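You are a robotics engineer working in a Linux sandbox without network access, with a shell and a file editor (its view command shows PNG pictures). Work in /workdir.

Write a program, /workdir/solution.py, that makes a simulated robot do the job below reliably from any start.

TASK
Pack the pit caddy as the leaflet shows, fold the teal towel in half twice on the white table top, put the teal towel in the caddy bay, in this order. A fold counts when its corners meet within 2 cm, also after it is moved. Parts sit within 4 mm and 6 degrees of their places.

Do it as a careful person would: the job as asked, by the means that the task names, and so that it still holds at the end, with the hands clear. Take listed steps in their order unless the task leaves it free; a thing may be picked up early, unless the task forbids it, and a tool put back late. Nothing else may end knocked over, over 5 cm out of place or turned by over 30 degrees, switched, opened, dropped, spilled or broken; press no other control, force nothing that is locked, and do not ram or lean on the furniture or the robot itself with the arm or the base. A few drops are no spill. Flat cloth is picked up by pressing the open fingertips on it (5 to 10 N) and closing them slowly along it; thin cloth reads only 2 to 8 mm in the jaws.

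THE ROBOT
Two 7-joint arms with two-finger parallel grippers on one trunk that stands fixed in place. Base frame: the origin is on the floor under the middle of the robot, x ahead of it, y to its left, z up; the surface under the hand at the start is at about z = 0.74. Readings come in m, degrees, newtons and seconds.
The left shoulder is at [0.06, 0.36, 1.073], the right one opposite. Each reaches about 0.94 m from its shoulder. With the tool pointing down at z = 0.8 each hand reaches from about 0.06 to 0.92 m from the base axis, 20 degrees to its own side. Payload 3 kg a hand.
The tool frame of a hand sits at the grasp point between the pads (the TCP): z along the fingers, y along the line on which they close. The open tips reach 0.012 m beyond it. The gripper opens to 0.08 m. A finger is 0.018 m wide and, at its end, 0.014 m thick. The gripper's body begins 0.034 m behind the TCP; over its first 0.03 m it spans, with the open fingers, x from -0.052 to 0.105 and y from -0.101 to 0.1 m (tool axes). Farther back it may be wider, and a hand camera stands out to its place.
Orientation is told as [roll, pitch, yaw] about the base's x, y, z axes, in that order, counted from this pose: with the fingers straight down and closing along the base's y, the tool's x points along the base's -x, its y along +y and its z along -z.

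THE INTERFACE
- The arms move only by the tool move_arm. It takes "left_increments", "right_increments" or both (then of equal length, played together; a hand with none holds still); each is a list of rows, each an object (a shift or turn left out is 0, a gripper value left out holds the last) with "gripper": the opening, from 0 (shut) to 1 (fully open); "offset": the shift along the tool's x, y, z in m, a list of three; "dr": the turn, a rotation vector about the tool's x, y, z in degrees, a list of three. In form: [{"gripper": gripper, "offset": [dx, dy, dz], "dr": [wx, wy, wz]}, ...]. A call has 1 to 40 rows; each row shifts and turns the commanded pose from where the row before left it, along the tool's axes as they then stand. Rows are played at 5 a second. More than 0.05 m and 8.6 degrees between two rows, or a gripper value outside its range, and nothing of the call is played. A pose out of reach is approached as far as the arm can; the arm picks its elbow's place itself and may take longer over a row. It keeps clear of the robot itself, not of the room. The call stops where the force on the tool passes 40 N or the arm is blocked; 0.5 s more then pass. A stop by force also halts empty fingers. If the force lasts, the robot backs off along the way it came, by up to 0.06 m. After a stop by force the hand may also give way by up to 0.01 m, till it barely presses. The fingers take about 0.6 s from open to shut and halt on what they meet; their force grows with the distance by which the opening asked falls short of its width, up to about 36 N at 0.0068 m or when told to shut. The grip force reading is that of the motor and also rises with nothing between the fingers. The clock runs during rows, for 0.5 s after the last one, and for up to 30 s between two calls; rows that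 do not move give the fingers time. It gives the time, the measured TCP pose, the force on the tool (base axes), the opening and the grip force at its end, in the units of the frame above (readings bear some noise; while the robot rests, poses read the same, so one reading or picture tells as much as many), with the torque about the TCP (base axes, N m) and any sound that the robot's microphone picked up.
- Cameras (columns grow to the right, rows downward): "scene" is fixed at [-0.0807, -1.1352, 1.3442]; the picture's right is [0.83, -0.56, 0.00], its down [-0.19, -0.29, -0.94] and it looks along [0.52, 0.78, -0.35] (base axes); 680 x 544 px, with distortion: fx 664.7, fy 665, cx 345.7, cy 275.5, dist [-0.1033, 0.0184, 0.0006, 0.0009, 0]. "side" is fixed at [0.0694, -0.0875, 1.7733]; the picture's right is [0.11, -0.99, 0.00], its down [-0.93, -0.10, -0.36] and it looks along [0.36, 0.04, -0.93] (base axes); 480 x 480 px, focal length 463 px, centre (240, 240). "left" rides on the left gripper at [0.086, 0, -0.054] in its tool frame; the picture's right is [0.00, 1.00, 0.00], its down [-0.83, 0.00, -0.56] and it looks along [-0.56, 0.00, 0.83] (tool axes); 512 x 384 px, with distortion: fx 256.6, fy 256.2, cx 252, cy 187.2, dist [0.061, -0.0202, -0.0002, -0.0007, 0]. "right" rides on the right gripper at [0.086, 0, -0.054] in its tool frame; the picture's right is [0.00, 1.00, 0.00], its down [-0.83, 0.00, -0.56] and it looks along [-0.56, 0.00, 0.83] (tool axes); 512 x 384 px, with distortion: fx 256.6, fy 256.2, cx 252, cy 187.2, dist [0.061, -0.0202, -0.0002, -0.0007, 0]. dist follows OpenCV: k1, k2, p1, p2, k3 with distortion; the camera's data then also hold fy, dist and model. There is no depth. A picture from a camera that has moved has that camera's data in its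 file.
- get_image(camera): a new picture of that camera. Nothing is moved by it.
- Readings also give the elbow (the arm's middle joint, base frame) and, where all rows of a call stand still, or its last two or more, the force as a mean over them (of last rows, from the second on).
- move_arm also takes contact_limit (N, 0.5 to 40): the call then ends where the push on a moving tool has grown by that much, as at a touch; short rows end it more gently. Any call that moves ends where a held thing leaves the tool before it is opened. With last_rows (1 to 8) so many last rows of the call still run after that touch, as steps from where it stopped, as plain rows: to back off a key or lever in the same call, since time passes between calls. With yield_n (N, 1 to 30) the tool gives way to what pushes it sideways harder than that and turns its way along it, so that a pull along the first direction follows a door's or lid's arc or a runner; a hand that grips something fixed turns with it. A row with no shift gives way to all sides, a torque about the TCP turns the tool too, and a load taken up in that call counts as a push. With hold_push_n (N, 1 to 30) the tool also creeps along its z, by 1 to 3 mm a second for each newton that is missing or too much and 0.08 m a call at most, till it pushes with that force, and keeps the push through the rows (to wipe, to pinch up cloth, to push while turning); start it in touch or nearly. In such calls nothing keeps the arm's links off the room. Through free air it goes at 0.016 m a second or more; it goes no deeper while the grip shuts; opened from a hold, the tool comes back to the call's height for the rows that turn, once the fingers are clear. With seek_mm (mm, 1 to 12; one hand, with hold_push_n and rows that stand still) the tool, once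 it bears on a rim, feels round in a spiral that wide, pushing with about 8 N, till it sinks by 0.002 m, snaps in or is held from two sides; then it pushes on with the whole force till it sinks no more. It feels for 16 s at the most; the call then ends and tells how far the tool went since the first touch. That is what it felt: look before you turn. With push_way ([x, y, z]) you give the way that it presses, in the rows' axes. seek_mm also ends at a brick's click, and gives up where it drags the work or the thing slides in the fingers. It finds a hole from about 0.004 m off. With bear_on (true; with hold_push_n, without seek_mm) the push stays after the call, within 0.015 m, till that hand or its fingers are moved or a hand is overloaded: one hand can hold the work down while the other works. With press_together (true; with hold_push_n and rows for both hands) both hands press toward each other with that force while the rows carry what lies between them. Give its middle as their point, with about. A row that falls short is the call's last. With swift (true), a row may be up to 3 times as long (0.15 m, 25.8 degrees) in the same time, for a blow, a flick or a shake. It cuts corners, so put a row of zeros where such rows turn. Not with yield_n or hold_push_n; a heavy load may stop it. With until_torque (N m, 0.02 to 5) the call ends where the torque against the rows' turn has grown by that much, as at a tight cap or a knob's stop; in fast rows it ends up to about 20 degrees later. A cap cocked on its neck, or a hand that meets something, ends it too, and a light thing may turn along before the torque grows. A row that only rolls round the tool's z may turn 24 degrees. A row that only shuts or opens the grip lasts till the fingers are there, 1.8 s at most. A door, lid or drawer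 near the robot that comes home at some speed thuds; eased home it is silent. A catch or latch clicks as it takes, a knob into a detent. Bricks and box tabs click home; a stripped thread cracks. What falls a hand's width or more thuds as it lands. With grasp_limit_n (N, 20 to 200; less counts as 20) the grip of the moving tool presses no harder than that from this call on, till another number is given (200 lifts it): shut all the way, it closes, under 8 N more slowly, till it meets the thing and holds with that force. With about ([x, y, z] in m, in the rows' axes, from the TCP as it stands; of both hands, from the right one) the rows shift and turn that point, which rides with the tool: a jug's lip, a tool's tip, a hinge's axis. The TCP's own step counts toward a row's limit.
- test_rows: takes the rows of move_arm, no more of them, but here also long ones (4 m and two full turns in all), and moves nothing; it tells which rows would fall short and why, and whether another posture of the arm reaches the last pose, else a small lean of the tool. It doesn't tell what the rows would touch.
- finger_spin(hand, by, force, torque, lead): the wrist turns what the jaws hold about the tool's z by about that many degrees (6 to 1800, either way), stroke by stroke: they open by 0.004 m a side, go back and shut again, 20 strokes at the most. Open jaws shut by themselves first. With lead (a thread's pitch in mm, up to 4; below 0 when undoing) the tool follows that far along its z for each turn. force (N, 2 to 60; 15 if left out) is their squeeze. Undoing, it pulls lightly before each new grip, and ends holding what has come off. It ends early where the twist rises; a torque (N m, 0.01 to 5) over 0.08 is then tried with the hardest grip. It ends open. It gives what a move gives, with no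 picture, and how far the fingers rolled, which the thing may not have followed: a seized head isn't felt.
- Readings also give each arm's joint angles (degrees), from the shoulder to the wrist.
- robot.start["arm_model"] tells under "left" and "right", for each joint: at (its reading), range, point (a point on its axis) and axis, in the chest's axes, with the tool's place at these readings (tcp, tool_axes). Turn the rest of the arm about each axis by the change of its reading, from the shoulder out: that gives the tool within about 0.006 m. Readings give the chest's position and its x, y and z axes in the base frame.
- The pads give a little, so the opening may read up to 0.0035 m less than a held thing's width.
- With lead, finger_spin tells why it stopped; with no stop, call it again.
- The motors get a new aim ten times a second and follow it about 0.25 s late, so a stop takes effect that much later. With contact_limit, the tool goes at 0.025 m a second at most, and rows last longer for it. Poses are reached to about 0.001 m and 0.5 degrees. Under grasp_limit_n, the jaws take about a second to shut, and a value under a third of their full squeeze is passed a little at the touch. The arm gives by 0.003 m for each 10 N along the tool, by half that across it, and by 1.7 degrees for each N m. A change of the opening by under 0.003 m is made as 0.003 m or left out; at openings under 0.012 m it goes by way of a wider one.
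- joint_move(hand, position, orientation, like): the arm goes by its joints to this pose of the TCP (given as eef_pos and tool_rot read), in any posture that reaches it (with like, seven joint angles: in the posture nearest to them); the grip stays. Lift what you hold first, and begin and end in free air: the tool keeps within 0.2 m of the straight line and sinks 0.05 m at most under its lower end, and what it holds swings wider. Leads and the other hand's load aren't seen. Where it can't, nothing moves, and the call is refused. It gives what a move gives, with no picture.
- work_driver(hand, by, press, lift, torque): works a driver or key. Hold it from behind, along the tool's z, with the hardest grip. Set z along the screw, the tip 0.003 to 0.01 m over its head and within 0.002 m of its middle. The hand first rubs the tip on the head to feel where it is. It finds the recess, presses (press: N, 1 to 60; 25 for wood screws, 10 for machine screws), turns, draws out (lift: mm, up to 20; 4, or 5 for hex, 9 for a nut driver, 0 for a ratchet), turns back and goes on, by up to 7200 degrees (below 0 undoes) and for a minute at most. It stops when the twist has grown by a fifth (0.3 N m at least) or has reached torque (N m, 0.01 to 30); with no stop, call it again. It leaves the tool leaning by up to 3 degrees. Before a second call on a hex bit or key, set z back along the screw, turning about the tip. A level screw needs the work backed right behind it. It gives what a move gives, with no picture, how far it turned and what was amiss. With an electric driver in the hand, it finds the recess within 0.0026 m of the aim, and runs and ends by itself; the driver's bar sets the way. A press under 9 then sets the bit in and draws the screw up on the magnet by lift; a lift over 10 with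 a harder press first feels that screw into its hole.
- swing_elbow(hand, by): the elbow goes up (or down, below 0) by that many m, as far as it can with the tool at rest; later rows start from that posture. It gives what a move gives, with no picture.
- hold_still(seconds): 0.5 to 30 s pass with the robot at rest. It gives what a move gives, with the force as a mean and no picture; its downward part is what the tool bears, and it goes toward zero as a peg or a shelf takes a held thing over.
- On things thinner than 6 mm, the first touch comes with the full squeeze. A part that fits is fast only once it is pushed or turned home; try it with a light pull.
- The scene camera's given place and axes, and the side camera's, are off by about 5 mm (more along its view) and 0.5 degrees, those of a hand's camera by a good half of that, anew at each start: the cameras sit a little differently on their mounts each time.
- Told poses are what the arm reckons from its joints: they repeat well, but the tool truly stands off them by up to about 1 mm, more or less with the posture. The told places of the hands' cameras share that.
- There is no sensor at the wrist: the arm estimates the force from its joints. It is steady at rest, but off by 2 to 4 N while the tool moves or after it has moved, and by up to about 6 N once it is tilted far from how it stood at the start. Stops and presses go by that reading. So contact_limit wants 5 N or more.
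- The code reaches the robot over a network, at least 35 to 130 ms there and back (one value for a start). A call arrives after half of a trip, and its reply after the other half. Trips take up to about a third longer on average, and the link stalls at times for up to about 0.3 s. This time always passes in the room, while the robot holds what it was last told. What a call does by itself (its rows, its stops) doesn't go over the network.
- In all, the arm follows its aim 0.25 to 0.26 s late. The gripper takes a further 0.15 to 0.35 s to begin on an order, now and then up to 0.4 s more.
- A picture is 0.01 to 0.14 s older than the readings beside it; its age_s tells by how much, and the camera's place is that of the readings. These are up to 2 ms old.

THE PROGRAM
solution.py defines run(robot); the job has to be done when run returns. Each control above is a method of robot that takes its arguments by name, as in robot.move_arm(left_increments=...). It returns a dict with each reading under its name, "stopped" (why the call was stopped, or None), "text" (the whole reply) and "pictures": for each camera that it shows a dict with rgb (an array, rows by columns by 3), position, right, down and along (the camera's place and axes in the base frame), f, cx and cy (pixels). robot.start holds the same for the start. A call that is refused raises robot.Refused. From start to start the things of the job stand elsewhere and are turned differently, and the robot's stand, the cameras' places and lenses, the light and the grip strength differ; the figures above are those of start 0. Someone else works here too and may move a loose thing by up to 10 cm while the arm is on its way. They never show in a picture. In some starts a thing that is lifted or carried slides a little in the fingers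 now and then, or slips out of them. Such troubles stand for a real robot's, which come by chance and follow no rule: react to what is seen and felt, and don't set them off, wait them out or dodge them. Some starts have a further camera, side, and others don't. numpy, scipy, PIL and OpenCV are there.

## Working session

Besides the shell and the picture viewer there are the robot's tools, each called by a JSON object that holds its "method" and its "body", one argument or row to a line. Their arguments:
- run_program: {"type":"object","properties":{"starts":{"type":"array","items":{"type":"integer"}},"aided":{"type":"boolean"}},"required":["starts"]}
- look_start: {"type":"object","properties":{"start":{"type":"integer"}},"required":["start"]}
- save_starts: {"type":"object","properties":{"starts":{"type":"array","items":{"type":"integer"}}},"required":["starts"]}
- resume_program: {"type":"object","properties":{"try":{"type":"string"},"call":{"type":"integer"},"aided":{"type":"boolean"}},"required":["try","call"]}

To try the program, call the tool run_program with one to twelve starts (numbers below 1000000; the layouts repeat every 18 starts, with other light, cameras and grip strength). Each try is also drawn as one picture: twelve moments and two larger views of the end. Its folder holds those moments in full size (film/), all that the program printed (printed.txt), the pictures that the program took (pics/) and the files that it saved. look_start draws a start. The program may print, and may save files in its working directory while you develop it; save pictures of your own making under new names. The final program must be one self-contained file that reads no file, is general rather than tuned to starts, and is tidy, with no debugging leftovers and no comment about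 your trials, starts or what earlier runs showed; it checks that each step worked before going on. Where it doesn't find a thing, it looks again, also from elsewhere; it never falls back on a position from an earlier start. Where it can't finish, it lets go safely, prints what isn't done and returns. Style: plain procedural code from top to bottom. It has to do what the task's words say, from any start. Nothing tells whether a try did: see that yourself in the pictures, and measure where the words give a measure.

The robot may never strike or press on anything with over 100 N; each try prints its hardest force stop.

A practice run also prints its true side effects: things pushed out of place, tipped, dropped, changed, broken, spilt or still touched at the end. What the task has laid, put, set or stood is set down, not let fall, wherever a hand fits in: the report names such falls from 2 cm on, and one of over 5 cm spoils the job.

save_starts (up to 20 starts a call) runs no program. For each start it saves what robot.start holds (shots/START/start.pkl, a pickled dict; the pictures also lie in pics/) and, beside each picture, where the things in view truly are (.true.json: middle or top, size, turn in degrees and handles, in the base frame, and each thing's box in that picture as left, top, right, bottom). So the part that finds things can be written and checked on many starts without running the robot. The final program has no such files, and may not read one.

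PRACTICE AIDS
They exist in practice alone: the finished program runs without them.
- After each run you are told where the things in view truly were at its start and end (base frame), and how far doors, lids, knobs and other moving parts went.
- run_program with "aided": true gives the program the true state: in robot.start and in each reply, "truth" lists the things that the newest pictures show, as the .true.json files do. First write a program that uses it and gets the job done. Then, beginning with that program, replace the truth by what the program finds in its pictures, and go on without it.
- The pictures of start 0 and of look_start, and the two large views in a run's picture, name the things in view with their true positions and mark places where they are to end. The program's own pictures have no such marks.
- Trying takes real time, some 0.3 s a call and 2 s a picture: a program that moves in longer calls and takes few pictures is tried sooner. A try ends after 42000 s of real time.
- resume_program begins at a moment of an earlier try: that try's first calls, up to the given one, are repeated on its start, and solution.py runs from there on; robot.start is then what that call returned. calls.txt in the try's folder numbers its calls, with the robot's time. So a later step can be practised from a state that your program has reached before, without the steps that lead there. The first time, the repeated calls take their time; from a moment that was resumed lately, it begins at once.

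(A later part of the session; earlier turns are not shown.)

```bash
cd /workdir && cat src/h_towel_see.py src/i_towel.py
```

```text
# ---------------------------------------------------------------- seeing the towel

TOWEL_LONG, TOWEL_SHORT = 0.389, 0.275
OUTLINE_GAP = 0.002


def plan_view(views, name, low, high, gap, height=0.002):
    """A layer as seen from above on a level: one map for each view, NaN where it doesn't show."""
    xs, ys = np.arange(low[0], high[0], gap), np.arange(low[1], high[1], gap)
    cells = lattice(xs, ys, [state["table"] + height])
    return np.array([sample(layer(view, name), project(view, cells)).reshape(len(xs), len(ys)) for view in views])


def towel_outline(views, low, high, gap=0.001, height=0.002):
    """The outline of the teal patch that the views agree on, counterclockwise; or None."""
    teal = np.nan_to_num(np.fmin.reduce(plan_view(views, "teal", low, high, gap, height)))
    teal = cv2.morphologyEx(cv2.GaussianBlur(teal, (0, 0), 0.8), cv2.MORPH_CLOSE, np.ones((5, 5), np.uint8))
    patches, _ = cv2.findContours(np.uint8(teal > 0.45), cv2.RETR_EXTERNAL, cv2.CHAIN_APPROX_NONE)
    patch = max(patches, key=cv2.contourArea, default=None)
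    if patch is None or cv2.contourArea(patch) * gap ** 2 < 0.001:
        return None
    line = ndimage.gaussian_filter1d(patch[:, 0, ::-1] * gap + np.asarray(low)[:2], 1.5, axis=0, mode="wrap")
    line = line[::int(np.sign(area_of(line)))]
    along = np.r_[0, np.cumsum(length(np.diff(line, axis=0)))]
    return np.c_[tuple(np.interp(np.arange(0, along[-1], OUTLINE_GAP), along, line[:, k]) for k in (0, 1))]


def area_of(outline):
    return np.sum(outline[:, 0] * np.roll(outline[:, 1], -1) - outline[:, 1] * np.roll(outline[:, 0], -1)) / 2


def left_of(way):
    return np.asarray(way)[..., ::-1] * [-1, 1]


def straight_run(points):
    """The line along which these points set out: a point on it, its way, and how far they keep to it."""
    for count in range(8, min(len(points), 30), 2):
        middle = points[2:count].mean(axis=0)
        way = unit((points[2:count] - middle).T @ np.arange(count - 2))
        if count > 8 and np.abs((points[2:count] - middle) @ left_of(way)).max() > 0.0015:
            break
        run = middle, way, count * OUTLINE_GAP
    return run


def corners_of(outline):
    """The outline's pointed places, each with a score for how much it looks like a corner of the towel."""
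    ahead, behind = np.roll(outline, -8, axis=0) - outline, outline - np.roll(outline, 8, axis=0)
    bend = wrap(heading(ahead) - heading(behind))
    corners = []
    for index in np.flatnonzero((bend > 45) & (bend == ndimage.maximum_filter1d(bend, 17, mode="wrap"))):
        onward = np.roll(outline, -index, axis=0)
        (a, way_a, run_a), (b, way_b, run_b) = straight_run(onward), straight_run(np.roll(onward[::-1], 1, axis=0))
        angle = (heading(way_b) - heading(way_a)) % 360
        tip = outline[index]
        bluntness = 0.01
        if 20 < angle < 150:
            meeting = a + way_a * np.linalg.solve(np.c_[way_a, -way_b], b - a)[0]
            bluntness = length(outline - meeting).min()
            tip = meeting if bluntness < 0.005 else tip
        score = (np.exp(-((angle - 90) / 16) ** 2) * ramp(bluntness, 0.007, 0.003)
                 * (0.4 + 0.3 * ramp(run_a, 0.016, 0.05) + 0.3 * ramp(run_b, 0.016, 0.05)))
        corners.append({"tip": tip, "inward": direction(heading(way_a) + angle / 2), "angle": angle,
                        "score": score, "index": index})
    return corners


def edge_between(outline, first, second):
    """How straight the outline runs from one corner to the other, from 0 to 1."""
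    stretch = np.roll(outline, -first["index"], axis=0)[:(second["index"] - first["index"]) % len(outline)]
    off = (stretch - first["tip"]) @ left_of(unit(second["tip"] - first["tip"]))
    return ramp(np.abs(off).max(), 0.035, 0.012)


def rectangle_of(outline):
    """The four corners of the outline's straight sides, counterclockwise from a long side; and its worst stray."""
    corners = cv2.boxPoints(cv2.minAreaRect(np.float32(outline))).astype(float)
    corners = corners[::int(np.sign(area_of(corners)))]
    if length(corners[1] - corners[0]) < length(corners[2] - corners[1]):
        corners = np.roll(corners, 1, axis=0)
    for _ in range(3):
        normals = left_of(unit(np.roll(corners, -1, axis=0) - corners))
        off = dot(outline[:, None] - corners, normals)
        side = off.argmin(axis=1)
        lines = [cv2.fitLine(np.float32(outline[side == k] * 1000), cv2.DIST_HUBER, 0, 0.01, 0.01).ravel()
                 for k in range(4) if np.sum(side == k) > 5]
        if len(lines) < 4:
            break
        corners = np.array([a[2:] + a[:2] * np.linalg.lstsq(np.c_[a[:2], -b[:2]], b[2:] - a[2:], rcond=None)[0][0]
                            for a, b in zip(np.roll(lines, 1, axis=0), lines)], float) / 1000
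    missing = length(outline[:, None] - corners).min(axis=0).max()
    return corners, max(np.abs(off.min(axis=1)).max(), missing * 0.7)


def clean_edge(outline, way):
    """The two corners of a long side of the towel that lies flat to beyond the middle, counterclockwise; or None.

    A hem that was held may be tucked under a little, so only the side that trailed along this way counts,
    unless the towel shows its full width.
    """
    corners = rectangle_of(outline)[0]
    for first, second in (corners[:2], corners[2:]):
        ahead = unit(second - first)
        along, depth = (outline - first) @ ahead, (outline - first) @ left_of(ahead)
        flanks = [along[(depth > 0.02) & (depth < TOWEL_SHORT / 2 + 0.025) & (side * (along - TOWEL_LONG / 2) > 0)]
                  for side in (-1, 1)]
        if min(map(len, flanks)) < 50 or max(map(np.ptp, flanks)) > 0.02:
            continue
        start, end = map(np.median, flanks)
        base = depth[(depth < 0.1) & (along > start + 0.025) & (along < end - 0.025)]
        trailed = way is not None and left_of(ahead) @ way > 0.7
        if (abs(end - start - TOWEL_LONG) < 0.018 and len(base) and np.abs(base).max() < 0.011
                and -(0.055 if trailed else 0.008) < np.median(depth[depth > 0.19].tolist() or 0) - TOWEL_SHORT < 0.02):
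            return first + start * ahead, first + end * ahead
    return None


def loop_of(outline, way, along, across):
    """The middle and the outward way of the folded side that led along this way; None unless the fold is neat.

    Neat is a rectangle of about this size along that side and across it. If the corners of the
    layers don't meet, one layer stands out and the rectangle is too large.
    """
    corners, stray = rectangle_of(outline)
    sides = np.roll(corners, -1, axis=0) - corners
    lead = (-left_of(unit(sides)) @ way).argmax()
    excess = length(np.roll(sides, -lead, axis=0)) - [along, across] * 2
    if stray > 0.011 or excess.max() > 0.010 or excess.min() < -0.016:
        return None
    outward = unit(-left_of(sides[lead] - sides[lead - 2]))
    return corners.mean(axis=0) + outward * ((corners[lead] + sides[lead] / 2 - corners.mean(axis=0)) @ outward), outward


def edge_near(view, spot, outward):
    """The towel's edge where it is expected at this spot, as seen from near; None if it isn't there."""
    steps = np.arange(-0.025, 0.0251, 0.0005)
    spots = spot + steps[:, None, None] * outward + span(-0.015, 0.015, 0.003)[:, None] * left_of(outward)
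    points = np.dstack([spots, np.full(spots.shape[:2], state["table"] + 0.003)])
    teal = np.nan_to_num(sample(layer(view, "teal"), project(view, points))) > 0.45
    if teal[:20].mean() < 0.7 or teal[-20:].mean() > 0.3:
        return None
    return spot + outward * np.median(steps[-1 - teal[::-1].argmax(axis=0)])


def work_area():
    """The low and high corner of the part of the table where the towel is looked for."""
    x, y = state["walls"] - ROOM
    return np.array([x - 0.30, y - 0.95]), np.array([x + 0.48, y + 0.2])


def chart_table(views):
    """Notes the other heap of cloth, and for each spot of the table how much room it has round it."""
    low, high = work_area()
    cells = lattice(np.arange(low[0], high[0], 0.01), np.arange(low[1], high[1], 0.01), [state["table"]])
    state["heaps"] = {"shirt": heap_cloud(views, "yellow", cells[cells[:, 1] < state["caddy"][1] - 0.25], 0.14)}
    bare = np.maximum(*[np.nan_to_num(plan_view(views, name, low, high, 0.01)).max(axis=0) for name in ("white", "teal")])
    bare = ndimage.binary_closing(bare > 0.4, iterations=2)
    to_things = cKDTree(obstacles()[:, :2]).query(cells[:, :2])[0].reshape(bare.shape)
    state["room"] = np.minimum(ndimage.distance_transform_edt(bare) * 0.02, to_things)


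def room_at(spots):
    return np.nan_to_num(sample(state["room"].T, (spots[..., :2] - work_area()[0]) / 0.01))


def stand_back(robot):
    """Takes the hands up and away from each other, and raises the elbows."""
    aims = state["aim"]
    apart = min(aims["left"][1] - aims["right"][1] - 0.34, 0)
    ways = {hand: [np.r_[aims[hand][0], aims[hand][1] + share * apart * (hand == "right"),
                         max(aims[hand][2], state["table"] + height), aims[hand][3:]]
                   for share, height in ((0.3, 0.16), (1, SAFE_HEIGHT))] for hand in HANDS}
    if move(robot, ways):
        for hand in HANDS[::-1] * 2:
            go(robot, hand, ways[hand][1], step=0.02)
    for hand in HANDS:
        note(robot.swing_elbow(hand=hand, by=0.2))


def see_towel(robot):
    """Looks over the table with both hands and returns the towel's outline."""
    x, y = state["walls"] - ROOM
    stand_back(robot)
    for ahead, aside, pitch in ((0.52, -0.38, 20), (0.48, -0.42, 5), (0.45, -0.25, 30)):
        hop(robot, {hand: np.array([ahead, y + aside + 0.17 * SIDE[hand], state["table"] + 0.36, 0, pitch, 0])
                    for hand in HANDS}, opening=0.08)
        views = [look(robot, hand) for hand in HANDS]
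        outline = towel_outline(views, *work_area())
        if outline is not None:
            chart_table(views)
            return outline
    raise Unfinished("the towel was not found")


# ---------------------------------------------------------------- handling the towel

NIP_OPENING, NIP_PUSH, FINGERTIP = 0.05, 6, np.array([0.018, 0.014, 0.012])
NIP_PITCHES = (-15, 12)


def fingertips_down(spot, yaw, pitch):
    """The poses at which the lowest line of the fingertips lies on the table, midway over the spot."""
    spot, yaw, pitch = np.asarray(spot, float), np.asarray(yaw, float), np.asarray(pitch, float)
    edge, (cos, sin) = np.sign(pitch) * FINGERTIP[0] / 2, np.moveaxis(direction(pitch), -1, 0)
    place = spot - direction(yaw) * (edge * cos - FINGERTIP[2] * sin)[..., None]
    height = state["table"] + FINGERTIP[2] * cos + edge * sin
    return np.stack(np.broadcast_arrays(place[..., 0], place[..., 1], height, 0.0, pitch, yaw), -1)


def abreast(goals, starts=None):
    """Ways to the goals on which two hands swing round each other, so that neither crosses the other's place."""
    ways = {hand: segment((starts or state["aim"])[hand], goal, 5) for hand, goal in goals.items()}
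    if len(goals) == 2:
        middles, gaps = (ways["left"] + ways["right"])[:, :2] / 2, (ways["left"] - ways["right"])[[0, -1], :2]
        halves = direction(90 + segment(*wrap(heading(gaps) - 90), 5)) * segment(*length(gaps), 5)[:, None] / 2
        for hand in goals:
            ways[hand][:, :2] = middles + SIDE[hand] * halves
    return {hand: way[1:] for hand, way in ways.items()}


def corner_nip(hand, corner, closing, across, pitch):
    """The pose for pinching a corner with the fingers closing along that heading.

    The camera is on the outer side, if across is the heading from the right hand to the left one.
    """
    spot = corner["tip"] + 0.017 * corner["inward"] + direction(closing) * (NIP_OPENING + FINGERTIP[1]) / 2
    usual = across - 90 - 90 * SIDE[hand]
    return fingertips_down(spot, wrist_yaw(hand, spot, usual + wrap(closing - 90 - usual, 180))[0], pitch)


def closings_for(corner, wanted):
    """Headings along which both fingertips come to lie on a corner, the nearest to the wanted one first."""
    middle, half = heading(corner["inward"]), min(corner["angle"] / 2, 45)
    best = np.clip(wrap(wanted - middle), -half, half)
    return [middle + off for off in (best, *sorted((-half, 0, half), key=lambda off: abs(off - best))[1:])]


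def free_hands(poses, cloud, opening=NIP_OPENING, margin=0.012):
    return all(clearance(raised(pose, 0.003), opening, cloud) > margin for pose in poses)


def nip(robot, hand, pose, slide=0.0):
    """Presses the open fingertips on the cloth, pinches it up and takes them off the table.

    With a slide of 1 the finger on the tool's -y side stays put and the other one goes the whole way.
    """
    go(robot, hand, raised(pose, 0.03), step=0.03)
    trust_readings(hand)
    if go(robot, hand, raised(pose, 0.005), contact_limit=8) == "out of reach":
        return False
    for _ in range(4):
        count = int(np.ceil(state["width"][hand] / 0.005 - 0.1))
        openings = np.linspace(state["width"][hand], 0, count + 1)[1:]
        rows = [{"gripper": float(opening / 0.08), "offset": [0, -slide * state["width"][hand] / count / 2, 0]}
                for opening in openings]
        reply = robot.move_arm(**{hand + "_increments": [{}] * 3 + rows + [{}]}, hold_push_n=NIP_PUSH - slide,
                               push_way=(-UP @ tool_axes(pose)).tolist(), grasp_limit_n=200)
        note(reply, exact=[hand])
        if not reply["stopped"]:
            break
    go(robot, hand, raised(state["aim"][hand], 0.006), opening=0)
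    return has_cloth(hand)


def has_cloth(hand, layers=2):
    """Whether at least so many layers of cloth lie between the fingers."""
    return {2: 0.0013, 4: 0.0035}[layers] < state["width"][hand] < 0.03


def leave_cloth(robot, hands, opening=0.06):
    if hands:
        note(robot.move_arm(**{hand + "_increments": [{"gripper": opening / 0.08}] for hand in hands}))
        move(robot, {hand: [raised(state["aim"][hand], 0.06)] for hand in hands}, step=0.02)


def take_corner(robot, hand, corner, closing, across, pitch):
    """Looks at a corner from near and pinches it; returns the way out of the cloth in the tool's y, or 0."""
    for _ in range(2):
        outline = towel_outline([look(robot, hand)], corner["tip"] - 0.1, corner["tip"] + 0.1)
        near = [other for other in ([] if outline is None else corners_of(outline))
                if length(other["tip"] - corner["tip"]) < 0.025]
        if not near:
            return 0
        corner = min(near, key=lambda other: length(other["tip"] - corner["tip"]) - 0.01 * other["score"])
        pose = corner_nip(hand, corner, closings_for(corner, closing)[0], across, pitch)
        pose[5] = state["aim"][hand][5] + wrap(pose[5] - state["aim"][hand][5])
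        outward = -np.sign(direction(closing) @ direction(pose[5] + 90))
        go(robot, hand, raised(pose, 0.08))
        if nip(robot, hand, pose):
            return outward
        set_jaws(robot, hand, NIP_OPENING)
        go(robot, hand, raised(pose, 0.12))
    return 0


def pair_merit(outline, first, second):
    """How much it promises to lift the towel by these two corners.

    The ends of a long side are best, above all of the side that trailed when the towel was last laid.
    """
    gap = second["tip"] - first["tip"]
    aimed = max(abs(abs(wrap(heading(way) - heading(corner["inward"]))) - corner["angle"] / 2)
                for corner, way in ((first, gap), (second, -gap)))
    edge = max(edge_between(outline, first, second), edge_between(outline, second, first))
    side = 1.5 * ramp(length(gap), TOWEL_SHORT + 0.015, TOWEL_LONG - 0.05) + 0.3 * (abs(length(gap) - TOWEL_SHORT) < 0.02)
    merit = np.sqrt((first["score"] + 0.1) * (second["score"] + 0.1)) * (1 + side * (edge + ramp(aimed, 35, 15)))
    if state["way"] is not None and unit(first["inward"] + second["inward"]) @ state["way"] > 0.7:
        merit *= 1.5 if length(gap) > TOWEL_SHORT + 0.03 else 0.6
    return merit * (0.3 if length(gap) > TOWEL_LONG + 0.025 else 1)


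def plan_pair(robot, outline, corners, cloud):
    """Two corners that the hands can pinch together: for each hand its corner, closing, across and pitch."""
    plans = []
    for left in corners:
        for right in corners:
            gap = left["tip"] - right["tip"]
            if length(gap) < 0.1 or abs(wrap(heading(gap) - 90)) > 115:
                continue
            inward = left_of(unit(gap))
            inward *= np.sign(inward @ (left["inward"] + right["inward"] + 10 * (outline.mean(axis=0) - left["tip"])))
            options = {hand: [(corner, closing, 90 + wrap(heading(gap) - 90), pitch)
                              for closing in closings_for(corner, heading(inward)) for pitch in NIP_PITCHES]
                       for hand, corner in zip(HANDS, (left, right))}
            poses = {hand: np.array([corner_nip(hand, *option) for option in options[hand]]) for hand in HANDS}
            picks = np.int32(lattice(range(6), range(6)))
            loads = effort({hand: np.stack([poses[hand][pick], raised(poses[hand][pick], 0.12)], 1)
                            for hand, pick in zip(HANDS, picks.T)})
            square = np.prod([np.array([0.7 + 0.3 * direction(2 * (option[1] - heading(inward)))[0]
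                                        for option in options[hand]])[pick] for hand, pick in zip(HANDS, picks.T)], 0)
            merits = pair_merit(outline, left, right) * (1 - 0.4 * loads) * np.sqrt(square)
            plans += [(merit, {hand: options[hand][k] for hand, k in zip(HANDS, pick)})
                      for merit, pick, load in zip(merits, picks, loads) if load < 1]
    return first_workable(robot, plans, cloud)


def plan_single(robot, corners, cloud):
    """A corner that one hand can pinch."""
    plans = []
    for hand in HANDS:
        for corner in corners:
            for closing in closings_for(corner, heading(corner["inward"])):
                for across, pitch in lattice([90, 270], NIP_PITCHES):
                    pose = corner_nip(hand, corner, closing, across, pitch)
                    load = effort({hand: np.array([pose, raised(pose, 0.12)])})
                    if load < 1:
                        plans.append(((corner["score"] + 0.1) * (1 - 0.4 * load), {hand: (corner, closing, across, pitch)}))
    return first_workable(robot, plans, cloud)


def approach(poses, height=0.26):
    """The ways on which the hands, from high over the table, come to hover over these poses."""
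    high = {hand: at_height(pose, height) for hand, pose in poses.items()}
    starts = {hand: state["aim"][hand] for hand in poses}
    if len(poses) == 2:
        across = wrap(heading(poses["left"] - poses["right"]) - 90)
        starts = {hand: np.r_[starts[hand][:3], poses[hand][3:5], np.clip(poses[hand][5] - across, *(
            [-45, 45] - np.array(90 * SIDE[hand])))] for hand in poses}
    ways = abreast(high, starts)
    return {hand: np.array([starts[hand], *ways[hand], raised(pose, 0.12)]) for hand, pose in poses.items()}


def can_approach(robot, poses):
    ways = approach(poses)
    return effort(ways) < 1.05 and in_reach(robot, {hand: [*ways[hand], raised(poses[hand], 0.003)] for hand in poses})


def first_workable(robot, plans, cloud):
    tests = 0
    for merit, plan in sorted(plans, key=lambda entry: -entry[0]):
        poses = {hand: corner_nip(hand, *option) for hand, option in plan.items()}
        if tests < 12 and free_hands(poses.values(), cloud):
            tests += 1
            if len(plan) == 1:
                hop(robot, {OTHER[hand]: rest_pose(OTHER[hand]) for hand in plan})
            if can_approach(robot, poses):
                return merit, plan
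    return 0.0, None


# Hanging cloth is laid along a course: how far the hands have travelled, and how high the fingertips are.
# A frame tells where: the place at which the hands' middle ends, the heading square to the line between
# the hands, and the lead, which is 1 if they travel along that heading and -1 if against it.

def travel(frames):
    return direction(frames[..., 2]) * frames[..., 3:]


def free_frames(headings, leads, course, width):
    """The frames in which cloth of this width lands on the bare table, with a cost for lack of room."""
    x, y = state["walls"] - ROOM
    frames = lattice(span(x - 0.14, x + 0.31, 0.025), span(y - 0.66, y - 0.16, 0.025), headings, leads)
    rim = lattice(np.linspace(-course[-1, 0], 0.04, 5), np.linspace(-width / 2, width / 2, 5))
    ahead = travel(frames)[:, None]
    room = room_at(frames[:, None, :2] + ahead * rim[:, :1] + left_of(ahead) * rim[:, 1:]).min(axis=1)
    return frames[room > 0.01], 4 * np.maximum(0.08 - room[room > 0.01], 0)


def lay_ways(frames, pitches, spacing, course):
    ahead, ways = travel(frames)[:, None], {}
    for hand, pitch in pitches.items():
        spots = (frames[:, None, :2] + ahead * (course[:, :1] - course[-1, 0])
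                 + left_of(direction(frames[:, 2:3])) * SIDE[hand] * spacing / 2)
        yaw = wrist_yaw(hand, frames, frames[:, 2] - 90 * SIDE[hand])[0]
        ways[hand] = fingertips_down(spots, yaw[:, None], pitch) + course[:, 1:] * np.eye(6)[2]
        ways[hand][..., :2] = spots
    return ways


def rate_lays(frames, costs, pitches, spacing, course, apart=0.09):
    """The frames that the arms can manage, each with its cost and the hands' ways."""
    if not len(frames):
        return []
    ways = lay_ways(frames, pitches, spacing, course)
    loads = effort(ways, apart)
    return [(costs[k] + max(loads[k], 0.3) - 0.002 * sum(pitches.values()), frames[k],
             {hand: ways[hand][k] for hand in ways}) for k in np.flatnonzero(loads < 1.1)]


def lay_down(robot, lays, hands):
    """Lays the hanging cloth in the best of the rated ways that is free and in reach; False if there is none."""
    cloud, tried = obstacles(), []
    for _, frame, ways in sorted(lays, key=lambda lay: lay[0])[:1500]:
        if len(tried) > 14 or any(length((frame - other) * [1, 1, 0.003, 1]) < 0.04 for other in tried):
            continue
        if all(free_hands(way[:0:-1], cloud) for way in ways.values()):
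            tried.append(frame)
            lead_in = abreast({hand: way[0] for hand, way in ways.items()})
            if (effort(lead_in) < max(effort(ways), 0.95) + 0.2
                    and in_reach(robot, {hand: [*lead_in[hand], *ways[hand][1:]] for hand in hands})):
                state["way"] = travel(frame)
                return not (move(robot, lead_in, step=0.02)
                            or move(robot, {hand: way[1:] for hand, way in ways.items()}, step=0.014))
    return False


def give_up(robot):
    """Lowers whatever cloth the hands hold to the table and leaves it there."""
    hands = [hand for hand in HANDS if has_cloth(hand)]
    for height in np.arange(0.03, SAFE_HEIGHT, 0.03) if hands else ():
        lowered = {hand: [at_height(state["aim"][hand], height)] for hand in hands}
        if all(free_hands(way, obstacles()) for way in lowered.values()):
            move(robot, lowered, step=0.02)
            break
    leave_cloth(robot, hands)
    state.update(folds=0, way=None)


def lift(robot, hands, height):
    """Lifts the cloth gently; False if a hand has lost it."""
    move(robot, {hand: [at_height(state["aim"][hand], height)] for hand in hands}, step=0.018)
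    return all(has_cloth(hand) for hand in hands)


def pull_taut(robot, widest):
    """Moves the hands apart till the cloth between them is straight; returns their distance."""
    def apart(by, **options):
        way = np.r_[unit((state["aim"]["left"] - state["aim"]["right"])[:2]), 0, 0, 0, 0]
        move(robot, {hand: [state["aim"][hand] + way * SIDE[hand] * by / 2] for hand in HANDS}, **options)

    def spacing():
        return length((state["pose"]["left"] - state["pose"]["right"])[:2])

    apart(widest - spacing(), step=0.005, contact_limit=5)
    apart(-0.008)
    return spacing()


def hang_out(robot):
    """Holds the towel up between both hands over the middle of the free table; returns the hands' distance."""
    half = max(length((state["aim"]["left"] - state["aim"]["right"])[:2]), 0.17) / 2
    y = state["walls"][1] - ROOM[1] - 0.4
    move(robot, abreast({hand: np.array([0.5, y + SIDE[hand] * half, state["table"] + 0.4, 0, -15, -90 * SIDE[hand]])
                         for hand in HANDS}), step=0.03)
    return pull_taut(robot, 0.46)


def spread_once(robot, outline):
    """Lifts the towel by two corners, or else by one, and lays it out again."""
    cloud, corners = obstacles(), corners_of(outline)
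    merit, plan = plan_pair(robot, outline, corners, cloud)
    if plan is None or merit < 0.5 * max(corner["score"] for corner in corners) - 0.15:
        plan = plan_single(robot, corners, cloud)[1] or plan
    if plan is None:
        raise Unfinished("the towel lies out of reach")
    if move(robot, approach({hand: corner_nip(hand, *option) for hand, option in plan.items()}), opening=NIP_OPENING):
        return
    hands = list(plan)
    leads = [take_corner(robot, hand, *plan[hand]) * SIDE[hand] for hand in hands]
    if not all(leads):
        return leave_cloth(robot, hands)
    state["folds"] = 0
    if not lift(robot, hands, 0.2 if len(hands) == 2 else 0.46):
        return give_up(robot)
    spacing = hang_out(robot) if len(hands) == 2 else 0.0
    long_side = spacing > TOWEL_SHORT + 0.005
    hang = 0.42 if not spacing else (TOWEL_SHORT if long_side else TOWEL_LONG) - 0.054
    for share in (1.0, 0.85, 0.6) if all(has_cloth(hand) for hand in hands) else ():
        course = np.array([[0, hang + 0.015], [0, hang - 0.004], [0.3 * hang * share, 0.83 * hang],
                           [(hang + 0.04) * share, 0.035]])
        headings = np.arange(-90, 91, 15) if spacing else np.arange(-180, 180, 15)
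        frames, costs = free_frames(headings, [np.sign(sum(leads)) or leads[0]], course, max(spacing + 0.05, 0.14))
        costs += 0.002 * np.abs(wrap(frames[:, 2] - (0 if long_side else 90), 180))
        lays = [lay for pitches in lattice(*[NIP_PITCHES] * len(hands))
                for lay in rate_lays(frames, costs, dict(zip(hands, pitches)), spacing, course)]
        if lay_down(robot, lays, hands):
            return leave_cloth(robot, hands)
    give_up(robot)
```

```bash
cd /workdir && cat src/j_fold.py src/y_run.py w/dev.py w/e3.py w/lk.py build.sh
```

```text
# ---------------------------------------------------------------- folding the towel
# Each fold is made by lifting the towel along its fold line, so that the halves hang side by side,
# and sweeping it down on the table with the fold leading.

STRIP, PACKET = (TOWEL_LONG + 0.003, TOWEL_SHORT / 2), (TOWEL_SHORT / 2 + 0.002, TOWEL_LONG / 2 + 0.007)
SWEEP_SLIP = 0.004  # The half that lands on top gains this much in the sweep.
RIDGE_LIFT, RIDGE_REACH, RIDGE_TIPS, RIDGE_SLOPE = 0.085, 0.112, 0.05, 17
GATE = np.array([BAY[0], -CADDY_HALF[1] - 0.065])
SCOOP_OPENING, SCOOP_ROLL = 0.03, 7


def sweep_course(hang, end):
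    return np.array([[0, hang + 0.025], [0.8 * hang, 0.72 * hang], [1.45 * hang, end + 0.01], [1.45 * hang + 0.02, end]])


def ridge_ways(first, loop, outward):
    """The poses for the second fold: one hand pinches the loop and lifts it, the other takes the ridge that rises."""
    second, out = OTHER[first], np.concatenate([outward, np.zeros(outward.shape[:-1] + (4,))], -1)
    pinch = fingertips_down(loop - 0.005 * outward, wrist_yaw(first, loop, heading(-outward))[0], -15)
    take = raised(fingertips_down(loop - (0.005 + RIDGE_REACH) * outward,
                                  wrist_yaw(second, loop, heading(outward))[0], -33), RIDGE_TIPS)
    lifted = pinch + [0, 0, RIDGE_LIFT, 0, -5, 0]
    return {first: np.stack([pinch, lifted, lifted], -2),
            second: np.stack([raised(take, 0.06) - 0.07 * out, raised(take, 0.04) - 0.04 * out, take], -2)}


def ridge_effort(first, loop, outward):
    crossed = np.maximum(-SIDE[first] * outward[..., 1] - 0.35, 0)
    return effort(ridge_ways(first, loop, outward)) + 10 * crossed


def strip_lays(leads, pitches, spacing):
    """The ways of laying the first fold, rated also by how well the second one can follow."""
    course = sweep_course(TOWEL_SHORT / 2 - 0.02, 0.012)
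    frames, costs = free_frames(np.arange(-60, 61, 10), leads, course, TOWEL_LONG + 0.02)
    if len(frames):
        later = np.min([ridge_effort(hand, frames[:, :2] + 0.015 * travel(frames), travel(frames)) for hand in HANDS], 0)
        costs += 2 * np.maximum(later, 0.6) + 2 * (later > 1)
    return rate_lays(frames, costs, pitches, spacing, course)


def fold_along(robot, first, second):
    """Folds the spread towel along its length, given the corners of its flat side; False if the arms can't."""
    inward, cloud = left_of(unit(second - first)), obstacles()
    ends = dict(zip(HANDS, sorted((first, second), key=lambda end: -end[1])))
    across = unit(ends["left"] - ends["right"])
    onward = np.sign(-left_of(across) @ inward)

    def pose_at(hand, edge, pitch):
        spot = edge - SIDE[hand] * across * 0.012
        return fingertips_down(spot, wrist_yaw(hand, spot, heading(across) - 90 - 90 * SIDE[hand])[0], pitch)

    def poses_for(pitches, depth):
        return {hand: pose_at(hand, ends[hand] + depth * inward, pitches[hand]) for hand in HANDS}

    options = [dict(zip(HANDS, pitches)) for pitches in lattice(NIP_PITCHES, NIP_PITCHES)]
    for pitches in sorted(options, key=lambda pitches: max(effort(approach(poses_for(pitches, STRIP[1]))), 0.6)):
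        lays = strip_lays([-1, 1], pitches, TOWEL_LONG - 0.04)
        poses = poses_for(pitches, STRIP[1])
        if lays and free_hands(poses.values(), cloud) and can_approach(robot, poses):
            break
    else:
        return False
    lead = min(lays, key=lambda lay: lay[0] + 0.4 * (lay[1][3] != onward))[1][3]
    depth = TOWEL_SHORT / 2 - SWEEP_SLIP * lead * onward
    if move(robot, approach(poses_for(pitches, depth)), opening=NIP_OPENING):
        return True
    edges = {hand: edge_near(look(robot, hand), ends[hand] + depth * inward, SIDE[hand] * across) for hand in HANDS}
    if any(edge is None for edge in edges.values()):
        return True
    for hand in HANDS:
        for _ in range(3):
            if nip(robot, hand, pose_at(hand, edges[hand], pitches[hand])):
                break
            leave_cloth(robot, [hand], NIP_OPENING)
        else:
            leave_cloth(robot, HANDS)
            return True
    if lift(robot, HANDS, 0.185):
        spacing = pull_taut(robot, TOWEL_LONG)
        if all(map(has_cloth, HANDS)) and lay_down(robot, strip_lays([lead], pitches, spacing), HANDS):
            leave_cloth(robot, HANDS)
            state["folds"] = 1
            return True
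    give_up(robot)
    return True


def packet_lays(pitches, spacing):
    """The ways of laying the second fold so that it points at the end of the caddy's bay."""
    course = sweep_course(TOWEL_LONG / 2 - 0.022, 0.014)
    before, aside, askew, lead = lattice(span(0.07, 0.19, 0.02), span(-0.04, 0.1, 0.02), np.arange(-30, 31, 10), [-1, 1]).T
    way = direction(state["caddy"][2] + 90 + askew)
    ends = in_caddy(GATE)[:2] - way * before[:, None] - left_of(way) * aside[:, None]
    frames = np.c_[ends, heading(way * lead[:, None]), lead]
    rim = lattice(np.linspace(-course[-1, 0], 0, 4), [-0.08, 0.08])
    room = room_at(ends[:, None] + way[:, None] * rim[:, :1] + left_of(way)[:, None] * rim[:, 1:]).min(axis=1)
    swing = np.abs(frames[:, 2] + 90 - heading(state["aim"]["left"] - state["aim"]["right"]) % 360)
    costs = 0.006 * np.abs(askew) + 0.5 * np.abs(aside) / before + 0.001 * np.abs(wrap(swing)) + 3 * np.abs(before - 0.12)
    fit = (room > 0.01) & (np.abs(frames[:, 2]) < 115) & (np.abs(aside) < 0.6 * before)
    return rate_lays(frames[fit], costs[fit], pitches, spacing, course, apart=0.04)


def take_ridge(robot, first, loop, outward):
    """Gets hold of the strip's fold line with both hands and brings it level; False if a hand misses."""
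    second = OTHER[first]
    for further in (0.0, 0.002, -0.002):
        ways = ridge_ways(first, loop + further * outward, outward)
        if nip(robot, first, ways[first][0]) and has_cloth(first, 4):
            break
        leave_cloth(robot, [first], NIP_OPENING)
    else:
        return False
    if go(robot, first, ways[first][1], step=0.01):
        return False
    for lower in (0.0, 0.012):
        if go(robot, second, *raised(ways[second][1:], -lower), step=0.025, opening=0.08):
            return False
        note(robot.move_arm(**{second + "_increments": [{"gripper": part} for part in (0.7, 0.45, 0.2, 0.0)]}))
        if has_cloth(second, 4):
            pivot, pose = state["aim"][first], state["aim"][second]
            tilt = Rotation.from_rotvec(np.r_[left_of(outward), 0] * RIDGE_SLOPE, degrees=True).as_matrix()
            level = pose_from(pivot[:3] + tilt @ (pose[:3] - pivot[:3]), tilt @ tool_axes(pose))
            level[5] = pose[5]
            return not move(robot, {first: [raised(pivot, 0.135)], second: [raised(level, 0.135)]}, step=0.015)
        set_jaws(robot, second, 0.08)
    return False


def fold_across(robot, loop, outward):
    """Folds the strip in half, given the middle of its folded side; False if the arms can't."""
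    cloud = obstacles()
    for first in sorted(HANDS, key=lambda hand: ridge_effort(hand, loop, outward)):
        ways = ridge_ways(first, loop, outward)
        lead_in = approach({hand: raised(way[0], 0 if hand == first else -0.1) for hand, way in ways.items()}, 0.17)
        if (ridge_effort(first, loop, outward) < 1.15 and effort(lead_in) < 1.15
                and all(free_hands([*lead_in[hand], *ways[hand]], cloud, 0.08) for hand in HANDS)
                and in_reach(robot, {hand: [*lead_in[hand], *raised(ways[hand], 0.003)] for hand in HANDS})):
            break
    else:
        return False
    if move(robot, lead_in, opening=NIP_OPENING):
        return True
    seen = edge_near(look(robot, first), loop, outward)
    if seen is None:
        return True
    if take_ridge(robot, first, 0.65 * loop + 0.35 * seen, outward) and all(has_cloth(hand, 4) for hand in HANDS):
        aims = state["aim"]
        lays = packet_lays({hand: aims[hand][4] for hand in HANDS}, length((aims["left"] - aims["right"])[:2]))
        if lay_down(robot, lays, HANDS):
            leave_cloth(robot, HANDS)
            state["folds"] = 2
            return True
    give_up(robot)
    return True


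def fold_towel(robot):
    """Spreads the towel till it lies flat and folds it twice, starting anew whenever a fold isn't neat."""
    while state["rounds"] < 30:
        state["rounds"] += 1
        outline = see_towel(robot)
        strip = loop_of(outline, state["way"], *STRIP) if state["folds"] == 1 else None
        edge = clean_edge(outline, None if state["folds"] else state["way"])
        if not (strip and fold_across(robot, *strip)) and not (edge and fold_along(robot, *edge)):
            spread_once(robot, outline)
        if state["folds"] == 2:
            return
    raise Unfinished("the towel could not be folded neatly")


# ---------------------------------------------------------------- putting the towel away

def see_packet(robot, spot):
    """Looks straight down at the folded towel and the caddy; returns the towel's outline, or None."""
    stand_back(robot)
    for ahead in (0.055, 0.11):
        place = np.r_[max(spot[0] + ahead, 0.42), (2 * spot[1] + state["caddy"][1]) / 3, state["table"] + SAFE_HEIGHT]
        view = look_from(robot, "left", np.r_[place, 0, 25, 0])
        outline = towel_outline([view], *work_area(), height=0.004)
        if outline is not None and follow_caddy(view):
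            break
    return outline


def draw_packet(robot, loop, outward, course):
    """Scoops up the packet's fold and draws it along a course of places in the caddy's frame and heights.

    Most of the packet stays on what it lies on, which keeps the layers together.
    """
    roll = np.radians(SCOOP_ROLL)
    spots = np.array([in_caddy(spot)[:2] for spot in course[:, :2]])
    yaws = segment(wrap(heading(outward) - 90), state["caddy"][2], len(course) + 1)[1:]

    def way_for(loop, pitch):
        scoop = fingertips_down(loop + outward * (0.0095 - SCOOP_OPENING / 2), wrap(heading(outward) - 90), pitch)
        scoop += [0, 0, roll * (SCOOP_OPENING / 2 + FINGERTIP[2]), -SCOOP_ROLL, 0, 0]
        scoop[2] += CADDY_FLOOR * (np.abs(caddy_spots(loop)) < CADDY_HALF).all()
        return np.vstack([scoop, fingertips_down(spots, yaws, pitch) + course[:, 2:] * np.eye(6)[2]])

    cloud = obstacles()
    for pitch in sorted((-15, 12, 20), key=lambda pitch: max(effort({"left": way_for(loop, pitch)}), 0.5)):
        way = way_for(loop, pitch)
        if free_hands(way, cloud, SCOOP_OPENING, 0.002) and in_reach(robot, {"left": [raised(way[0], 0.12), *way]}):
            break
    else:
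        return False
    if hop(robot, {"left": raised(way[0], 0.12)}, opening=SCOOP_OPENING):
        return False
    loop = edge_near(look(robot, "left"), loop, outward)
    if loop is None:
        return False
    way = way_for(loop, pitch)
    done = nip(robot, "left", way[0], slide=1.0) and has_cloth("left", 4)
    if done:
        done = not go(robot, "left", raised(state["aim"]["left"], 0.01), *way[1:], step=0.012) and has_cloth("left")
        state["way"] = direction(state["aim"]["left"][5] + 90)
    leave_cloth(robot, ["left"], 0.026)
    return done


def stow_towel(robot):
    """Draws the packet up to the bay's end, looks at it again and draws it in; False if it isn't neat."""
    spot, lined_up = state["aim"]["left"][:2] / 2 + state["aim"]["right"][:2] / 2 - 0.08 * state["way"], False
    for _ in range(7):
        outline = see_packet(robot, spot)
        packet = None if outline is None else loop_of(outline, state["way"], *PACKET)
        if packet is None:
            return False
        if (np.abs(caddy_spots(outline) - BAY) < BAY_HALF + 0.002).all():
            return True
        spot, grip = outline.mean(axis=0), caddy_spots(packet[0] - 0.02 * packet[1])
        if lined_up:
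            over = np.array([[-0.165, 0.07], [-0.14, 0.085], [-0.10, 0.085], [-0.04, 0.055], [0.02, 0.035], [0.086, 0.018]])
            course = np.c_[np.full(len(over), BAY[0]), over][over[:, 0] > min(grip[1] + 0.015, 0.08)]
        else:
            goal = np.r_[GATE[0], max(GATE[1] - 0.02, grip[1] + 0.05)]
            course = np.c_[grip + np.outer([0.25, 0.7, 1], goal - grip), [0.09, 0.05, 0.014]]
        if draw_packet(robot, *packet, course):
            spot, lined_up = state["aim"]["left"][:2] - 0.08 * state["way"], True
    raise Unfinished("the folded towel could not be put into the bay")


def pack_towel(robot):
    fold_towel(robot)
    while not stow_towel(robot):
        state["folds"] = 0
        fold_towel(robot)


def run(robot):
    state.update(aim={}, pose={}, width={}, mount={}, table=0.74, seats=make_seats(), parts=[], heaps={},
                 folds=0, way=None, rounds=0)
    note(robot.start)
    try:
        first_looks(robot)
        pack_caddy(robot)
        pack_towel(robot)
    except Unfinished as trouble:
        print("Not done:", trouble)
    hop(robot, {hand: rest_pose(hand) for hand in HANDS}, opening=0.08)


# ---------------- DEV instrumentation (not part of the final program)
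import pickle as _pk, time as _tm, traceback as _tb, sys as _sys
np.set_printoptions(suppress=True, precision=4, linewidth=250)
_D = {"n": 0, "depth": 0, "looks": 0}
def _fmt(x):
    if isinstance(x, dict):
        if "foot" in x: return "<%s %s %s z%s y%.0f%s>" % (x["colour"], x["kind"], (x["foot"]*1000).round(1), np.degrees(x["axes"][:2,2]).round(1), heading(x["axes"][:,0]), " s%.2f" % x["score"] if "score" in x else "")
        if "raw" in x: return "view%s" % x.get("id", "")
        if "spot" in x: return "seat(%s %s %.3f)" % (x["colour"], x["kind"], x["rest"])
        return "{" + ",".join("%s:%s" % (k, _fmt(v)) for k, v in x.items()) + "}"
    if isinstance(x, np.ndarray): return str(x.round(4)) if x.size < 13 else "arr%s" % (x.shape,)
    if isinstance(x, (list, tuple)): return "[" + ", ".join(map(_fmt, x[:12])) + "]"
    if isinstance(x, (float, np.floating)): return "%.4g" % x
    if hasattr(x, "move_arm"): return ""
    return str(x)
def log(*a):
    with open("log.txt", "a") as f: f.write("%4d %6.1f %s%s\n" % (_D["n"], state.get("reply", {}).get("t", 0), " " * _D["depth"], " ".join(map(_fmt, a))))
def _wrap(name, args=True, pre=False, extra=None):
    f = globals().get(name)
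    if f is None: return
    def g(*a, **k):
        if pre: log(">", name, *(a if args else ()))
        _D["depth"] += 1; t = _tm.process_time()
        try: r = f(*a, **k)
        finally: _D["depth"] -= 1
        log(name, *(a if args and not pre else ()), "->", r, *(extra() if extra else ()), "cpu%.1f" % (_tm.process_time() - t) if _tm.process_time() - t > 1 else "")
        return r
    globals()[name] = g
_look = look
def look(robot, hand):
    v = _look(robot, hand); _D["looks"] += 1; v["id"] = "%d%s" % (_D["n"], hand[0])
    p = _D["pic"]
    with open("looks.pkl", "ab") as f:
        _pk.dump(dict(n=_D["n"], hand=hand, by=_sys._getframe(1).f_code.co_name, pic={k: x for k, x in p.items() if k != "rgb"}, png=cv2.imencode(".png", p["rgb"])[1], pose=v["pose"], width=state["width"][hand], mount=state["mount"].get(hand), truth=_D.get("truth"),
                      state={k: x for k, x in state.items() if k not in ("views", "reply", "heaps")}), f)
    return v
class _Robot:
    def __init__(s, r): s.r = r; s.start = r.start; s.Refused = r.Refused
    def __getattr__(s, name):
        f = getattr(s.r, name)
        def g(**k):
            _D["n"] += 1
            try: r = f(**k)
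            except s.Refused as e: log("REFUSED", name, str(e)[:200]); raise
            if "truth" in r: _D["truth"] = r["truth"]
            if name == "get_image": _D["pic"] = r["pictures"][k["camera"]]
            elif name == "swing_elbow": log("SWING", k, r["left_elbow"], r["right_elbow"])
            elif name == "test_rows":
                if "fall short" in r["text"]: log("short:", r["text"][:130].replace("\n", " "))
            else:
                snd = [l for l in r["text"].splitlines() if "sound" in l.lower() or "heard" in l.lower()]
                extra = [l for l in r["text"].splitlines() if "out of reach" in l or (l.split(":")[0] not in r and not l.startswith(("chest", "left_", "right_", "t:")))]
                if extra and not r.get("stopped"): log("TEXT", " | ".join(extra)[:400])
                if r.get("stopped") or snd or "contact_limit" in k or "hold_push_n" in k:
                    log("STOP" if r.get("stopped") else "move", str(r.get("stopped")).replace("the force on the tool changed by as much as was asked","touch")[:330], snd, *[(h[0], np.array(r[h + "_eef_pos"]), np.array(r[h + "_force"]), r[h + "_gripper_width"], *((np.array(r[h + "_torque"]), np.array(r[h + "_tool_rot"])) if "hold_push_n" in k else ())) for h in HANDS if h + "_increments" in k])
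            return r
        return g
for _n in ("find_caddy", "find_leaflet", "find_mount", "nothing_moved", "in_reach"): _wrap(_n, args=False)
for _n in ("refit_caddy",): _wrap(_n)
for _n in ("check_grip", "set_jaws"): _wrap(_n)
_wrap("plan_transfer", args=False)
for _n in ("fill_seat", "pick_up", "insert", "shift", "set_down"): _wrap(_n, pre=True)
_wrap("survey", extra=lambda: (len(state["views"]), state["parts"]))
_pl = part_likeness
def part_likeness(views, part, *a, **k):
    r = _pl(views, part, *a, **k)
    if _sys._getframe(1).f_code.co_name in ("pick_up", "fill_seat") or (_sys._getframe(1).f_code.co_name == "nothing_moved" and r < 0.5): log("likeness", views, part, r)
    return r
_run = run
def run(robot):
    try: _run(_Robot(robot))
    except Exception: log(_tb.format_exc()); print(_tb.format_exc()[-600:])
    log("END", [s["filled"] for s in state["seats"]]); _pk.dump({k: x for k, x in state.items() if k not in ("views", "reply")}, open("state.pkl", "wb"))
    print("calls", _D["n"], "looks", _D["looks"], "filled", sum(s["filled"] for s in state["seats"]))
for _n in ("plan_pair", "plan_single", "clean_edge"): _wrap(_n, args=False)
_wrap("lay_down", args=False, extra=lambda: (state["way"], state["aim"]["left"].round(2), state["aim"]["right"].round(2)))
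_wrap("nip", extra=lambda: (state["width"],))
for _n in ("pull_taut", "edge_near"): _wrap(_n)
for _n in ("fold_along", "fold_across", "take_ridge", "draw_packet", "give_up"): _wrap(_n, pre=True)
_wrap("spread_once", args=False, pre=True)
_lo = loop_of
def loop_of(o, *a):
    r = _lo(o, *a); c, st = rectangle_of(o); log("RECT", (length(np.roll(c, -1, 0) - c) * 1000).round(), round(st * 1000, 1), "->", r); return r

_wrap("take_corner", args=False)
def plane_img(v, lo, hi, res=.001):
    P = np.stack(np.broadcast_arrays(np.arange(hi[0], lo[0], -res)[:, None], np.arange(hi[1], lo[1], -res)[None], .742), -1)
    uv = project(v, P).astype(np.float32)
    return np.uint8(255 * np.clip(cv2.remap(v["rgb"], uv[..., 0], uv[..., 1], cv2.INTER_CUBIC)[:, :, ::-1] * .7, 0, 1) ** .7).copy()
def save_img(tag, im):
    _D["snaps"] = _D.get("snaps", 0) + 1; cv2.imwrite("s%02d_%s.png" % (_D["snaps"], tag), im)
def truth_corners():
    t = [t for t in (_D.get("truth") or []) if "towel" in t["name"]]
    return np.array(t[0]["own_corners"]) if t else None
def draw_outline(views, o, tag="see"):
    mid = (o.min(0) + o.max(0)) / 2; lo, hi, res = mid - .26, mid + .26, .0012
    im = plane_img(min(views, key=lambda v: length(v["at"][:2] - mid)), lo, hi, res)
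    px = lambda p: (int((hi[1] - p[1]) / res), int((hi[0] - p[0]) / res))
    for p in o[::2]: cv2.circle(im, px(p), 0, (0, 255, 255), -1)
    for c in corners_of(o):
        cv2.line(im, px(c["tip"]), px(c["tip"] + .03 * c["inward"]), (0, 0, 255), 1); cv2.putText(im, "%.2f" % c["score"], px(c["tip"] - .02 * c["inward"] + [0, .015]), 0, .45, (0, 0, 200), 1)
    tc = truth_corners()
    if tc is not None:
        for k, p in enumerate(tc): cv2.circle(im, px(p), 3, (255, 0, 255), 1); cv2.putText(im, str(k), px(p + [0, -.005, 0]), 0, .4, (255, 0, 255), 1)
        log("TRUE", tc.ravel(), np.array([length(tc[i] - tc[j]) for i, j in ((0, 1), (1, 2), (2, 3), (3, 0), (0, 2), (1, 3))]).round(3))
    cv2.putText(im, "n%d mid %.2f %.2f area %.4f" % (_D["n"], *mid, area_of(o)), (4, im.shape[0] - 6), 0, .45, (255, 0, 0), 1)
    save_img(tag, im)
_to = towel_outline
def towel_outline(views, *a, **k):
    o = _to(views, *a, **k)
    if o is not None and _sys._getframe(1).f_code.co_name in ("see_towel", "see_packet"): draw_outline(views, o)
    return o

# ---- batch: fewer rounds
_ft = pack_towel
def pack_towel(robot):
    state["rounds"] = 18; log("PACKED")
    _ft(robot); log("DONE")
import sys; sys.path.insert(0,'/workdir')
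import pickle, numpy as np, cv2
import solution as S
S.log=lambda *a: None
def looks(run):
    f=open('/workdir/runs/%s/looks.pkl'%run,'rb'); out=[]
    while True:
        try: out.append(pickle.load(f))
        except EOFError: return out
def view(L):
    v=S.make_view({**L['pic'],'rgb':cv2.imdecode(L['png'],1)},L['mount']); v['pose']=L['pose']; v['hidden']=S.finger_mask(v,L['pose'],L['width']); return v
def sheet(items,cols,out='/workdir/w/a.png',scale=1):
    ims=[]
    for t,im in items:
        im=cv2.resize(np.ascontiguousarray(im),None,fx=scale,fy=scale,interpolation=cv2.INTER_AREA); cv2.putText(im,t,(4,16),0,.5,(0,255,255),1); ims.append(im)
    while len(ims)%cols: ims.append(ims[0]*0)
    cv2.imwrite(out,np.vstack([np.hstack(ims[i:i+cols]) for i in range(0,len(ims),cols)]))
def bgr(L): return cv2.imdecode(L['png'],1)[:,:,::-1]
#!/bin/bash
# ./build.sh [extra files...]  -> solution.py
cd /workdir && cat src/*.py "$@" > solution.py && python3 -c "import solution" && wc -l solution.py
```

```bash
cd /workdir; for s in 6 16; do echo == $s; sed -n '/PACKED/,$p' runs/055_start$s/log.txt | grep -v "SWING\|set_jaws\|move None" | cut -c1-260 | head -28; done
```

```text
== 6
 326  392.4 PACKED
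 332  399.6 TRUE [ 0.676  0.065  0.75   0.6   -0.009  0.741  0.793 -0.041  0.741  0.768  0.109  0.749] [0.106 0.196 0.152 0.102 0.158 0.205]
 332  399.6 clean_edge -> None 
 332  399.6 > spread_once
 333  399.6   in_reach -> True 
 333  399.6  plan_pair -> [0.1051, {left:[{tip:[0.5983 0.0276],inward:[ 0.8714 -0.4906],angle:118.4,score:0.0309,index:335}, 15.62, 134.5, -15],right:[{tip:[ 0.6714 -0.0468],inward:[0.6596 0.7516],angle:110.4,score:0.1555,index:53}, 3.731, 134.5, -15]}] 
 335  403.2   in_reach -> True 
 335  403.2  plan_single -> [0.6176, {left:[{tip:[ 0.5986 -0.0123],inward:[0.6844 0.7291],angle:85.54,score:0.5176,index:3}, 46.81, 90, -15]}] 
 337  407.0  take_corner -> 0 
 339  409.7 spread_once -> None 
 345  416.9 TRUE [ 0.676  0.065  0.75   0.6   -0.009  0.741  0.793 -0.041  0.741  0.768  0.109  0.749] [0.106 0.196 0.152 0.102 0.158 0.205]
 345  416.9 clean_edge -> None 
 345  416.9 > spread_once
 346  416.9    short: left hand would fall short: row 8 (row 8: the arm would meet the other arm; short by 0.054 m and 0.0 degrees; another posture of t
 346  416.9   in_reach -> False 
 347  416.9    short: left hand would fall short: row 8, 9 (row 8: the arm would meet the other arm; short by 0.018 m and 4.0 degrees; another posture o
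 347  416.9   in_reach -> False 
 347  416.9  plan_pair -> [0, None] 
 349  421.3   in_reach -> True 
 349  421.3  plan_single -> [0.7469, {left:[{tip:[ 0.599  -0.0124],inward:[0.6817 0.7316],angle:86.58,score:0.6469,index:4}, 47.02, 90, -15]}] 
 351  424.9  take_corner -> 0 
 353  427.5 spread_once -> None 
 359  434.8 TRUE [ 0.676  0.065  0.75   0.6   -0.009  0.741  0.793 -0.041  0.741  0.768  0.109  0.749] [0.106 0.196 0.152 0.102 0.158 0.205]
 359  434.8 clean_edge -> None 
 359  434.8 > spread_once
 360  434.8    short: left hand would fall short: row 8 (row 8: the arm would meet the other arm; short by 0.054 m and 0.0 degrees; another posture of t
 360  434.8   in_reach -> False 
 361  434.8    short: left hand would fall short: row 8 (row 8: the arm would meet the other arm; short by 0.011 m and 2.0 degrees; another posture of t
== 16
 330  390.8 PACKED
 336  399.6 TRUE [ 0.753  0.011  0.741  0.677 -0.084  0.747  0.868 -0.072  0.741  0.831  0.07   0.745] [0.122 0.191 0.147 0.098 0.142 0.218]
 336  399.6 clean_edge -> None 
 336  399.6 > spread_once
 336  399.6  plan_pair -> [0, None] 
 338  402.4   in_reach -> True 
 338  402.4  plan_single -> [0.0968, {right:[{tip:[ 0.6962 -0.0348],inward:[ 0.9412 -0.3378],angle:139.8,score:3.753e-05,index:311}, -64.74, 90, -15]}] 
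 340  406.2  take_corner -> 0 
 342  408.5 spread_once -> None 
 348  415.2 TRUE [ 0.753  0.011  0.741  0.677 -0.084  0.747  0.868 -0.072  0.741  0.831  0.07   0.745] [0.122 0.191 0.147 0.098 0.142 0.218]
 348  415.2 clean_edge -> None 
 348  415.2 > spread_once
 348  415.2  plan_pair -> [0, None] 
 350  418.5   in_reach -> True 
 350  418.5  plan_single -> [0.09506, {right:[{tip:[ 0.6965 -0.0383],inward:[ 0.9899 -0.1418],angle:129,score:0.001514,index:313}, -53.15, 90, -15]}] 
 352  422.2  take_corner -> 0 
 354  424.9 spread_once -> None 
 360  430.9 TRUE [ 0.753  0.011  0.741  0.677 -0.084  0.747  0.868 -0.072  0.741  0.831  0.07   0.745] [0.122 0.191 0.147 0.098 0.142 0.218]
 360  430.9 clean_edge -> None 
 360  430.9 > spread_once
 360  430.9  plan_pair -> [0, None] 
 362  433.6   in_reach -> True 
 362  433.6  plan_single -> [0.09748, {right:[{tip:[ 0.6961 -0.0336],inward:[ 0.9229 -0.385 ],angle:140.2,score:3.291e-05,index:312}, -67.64, 90, -15]}] 
 364  437.4  take_corner -> 0 
 366  440.0 spread_once -> None 
 372  446.7 TRUE [ 0.753  0.011  0.741  0.677 -0.084  0.747  0.868 -0.072  0.741  0.831  0.07   0.745] [0.122 0.191 0.147 0.098 0.142 0.218]
 372  446.7 clean_edge -> None 
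 372  446.7 > spread_once
```

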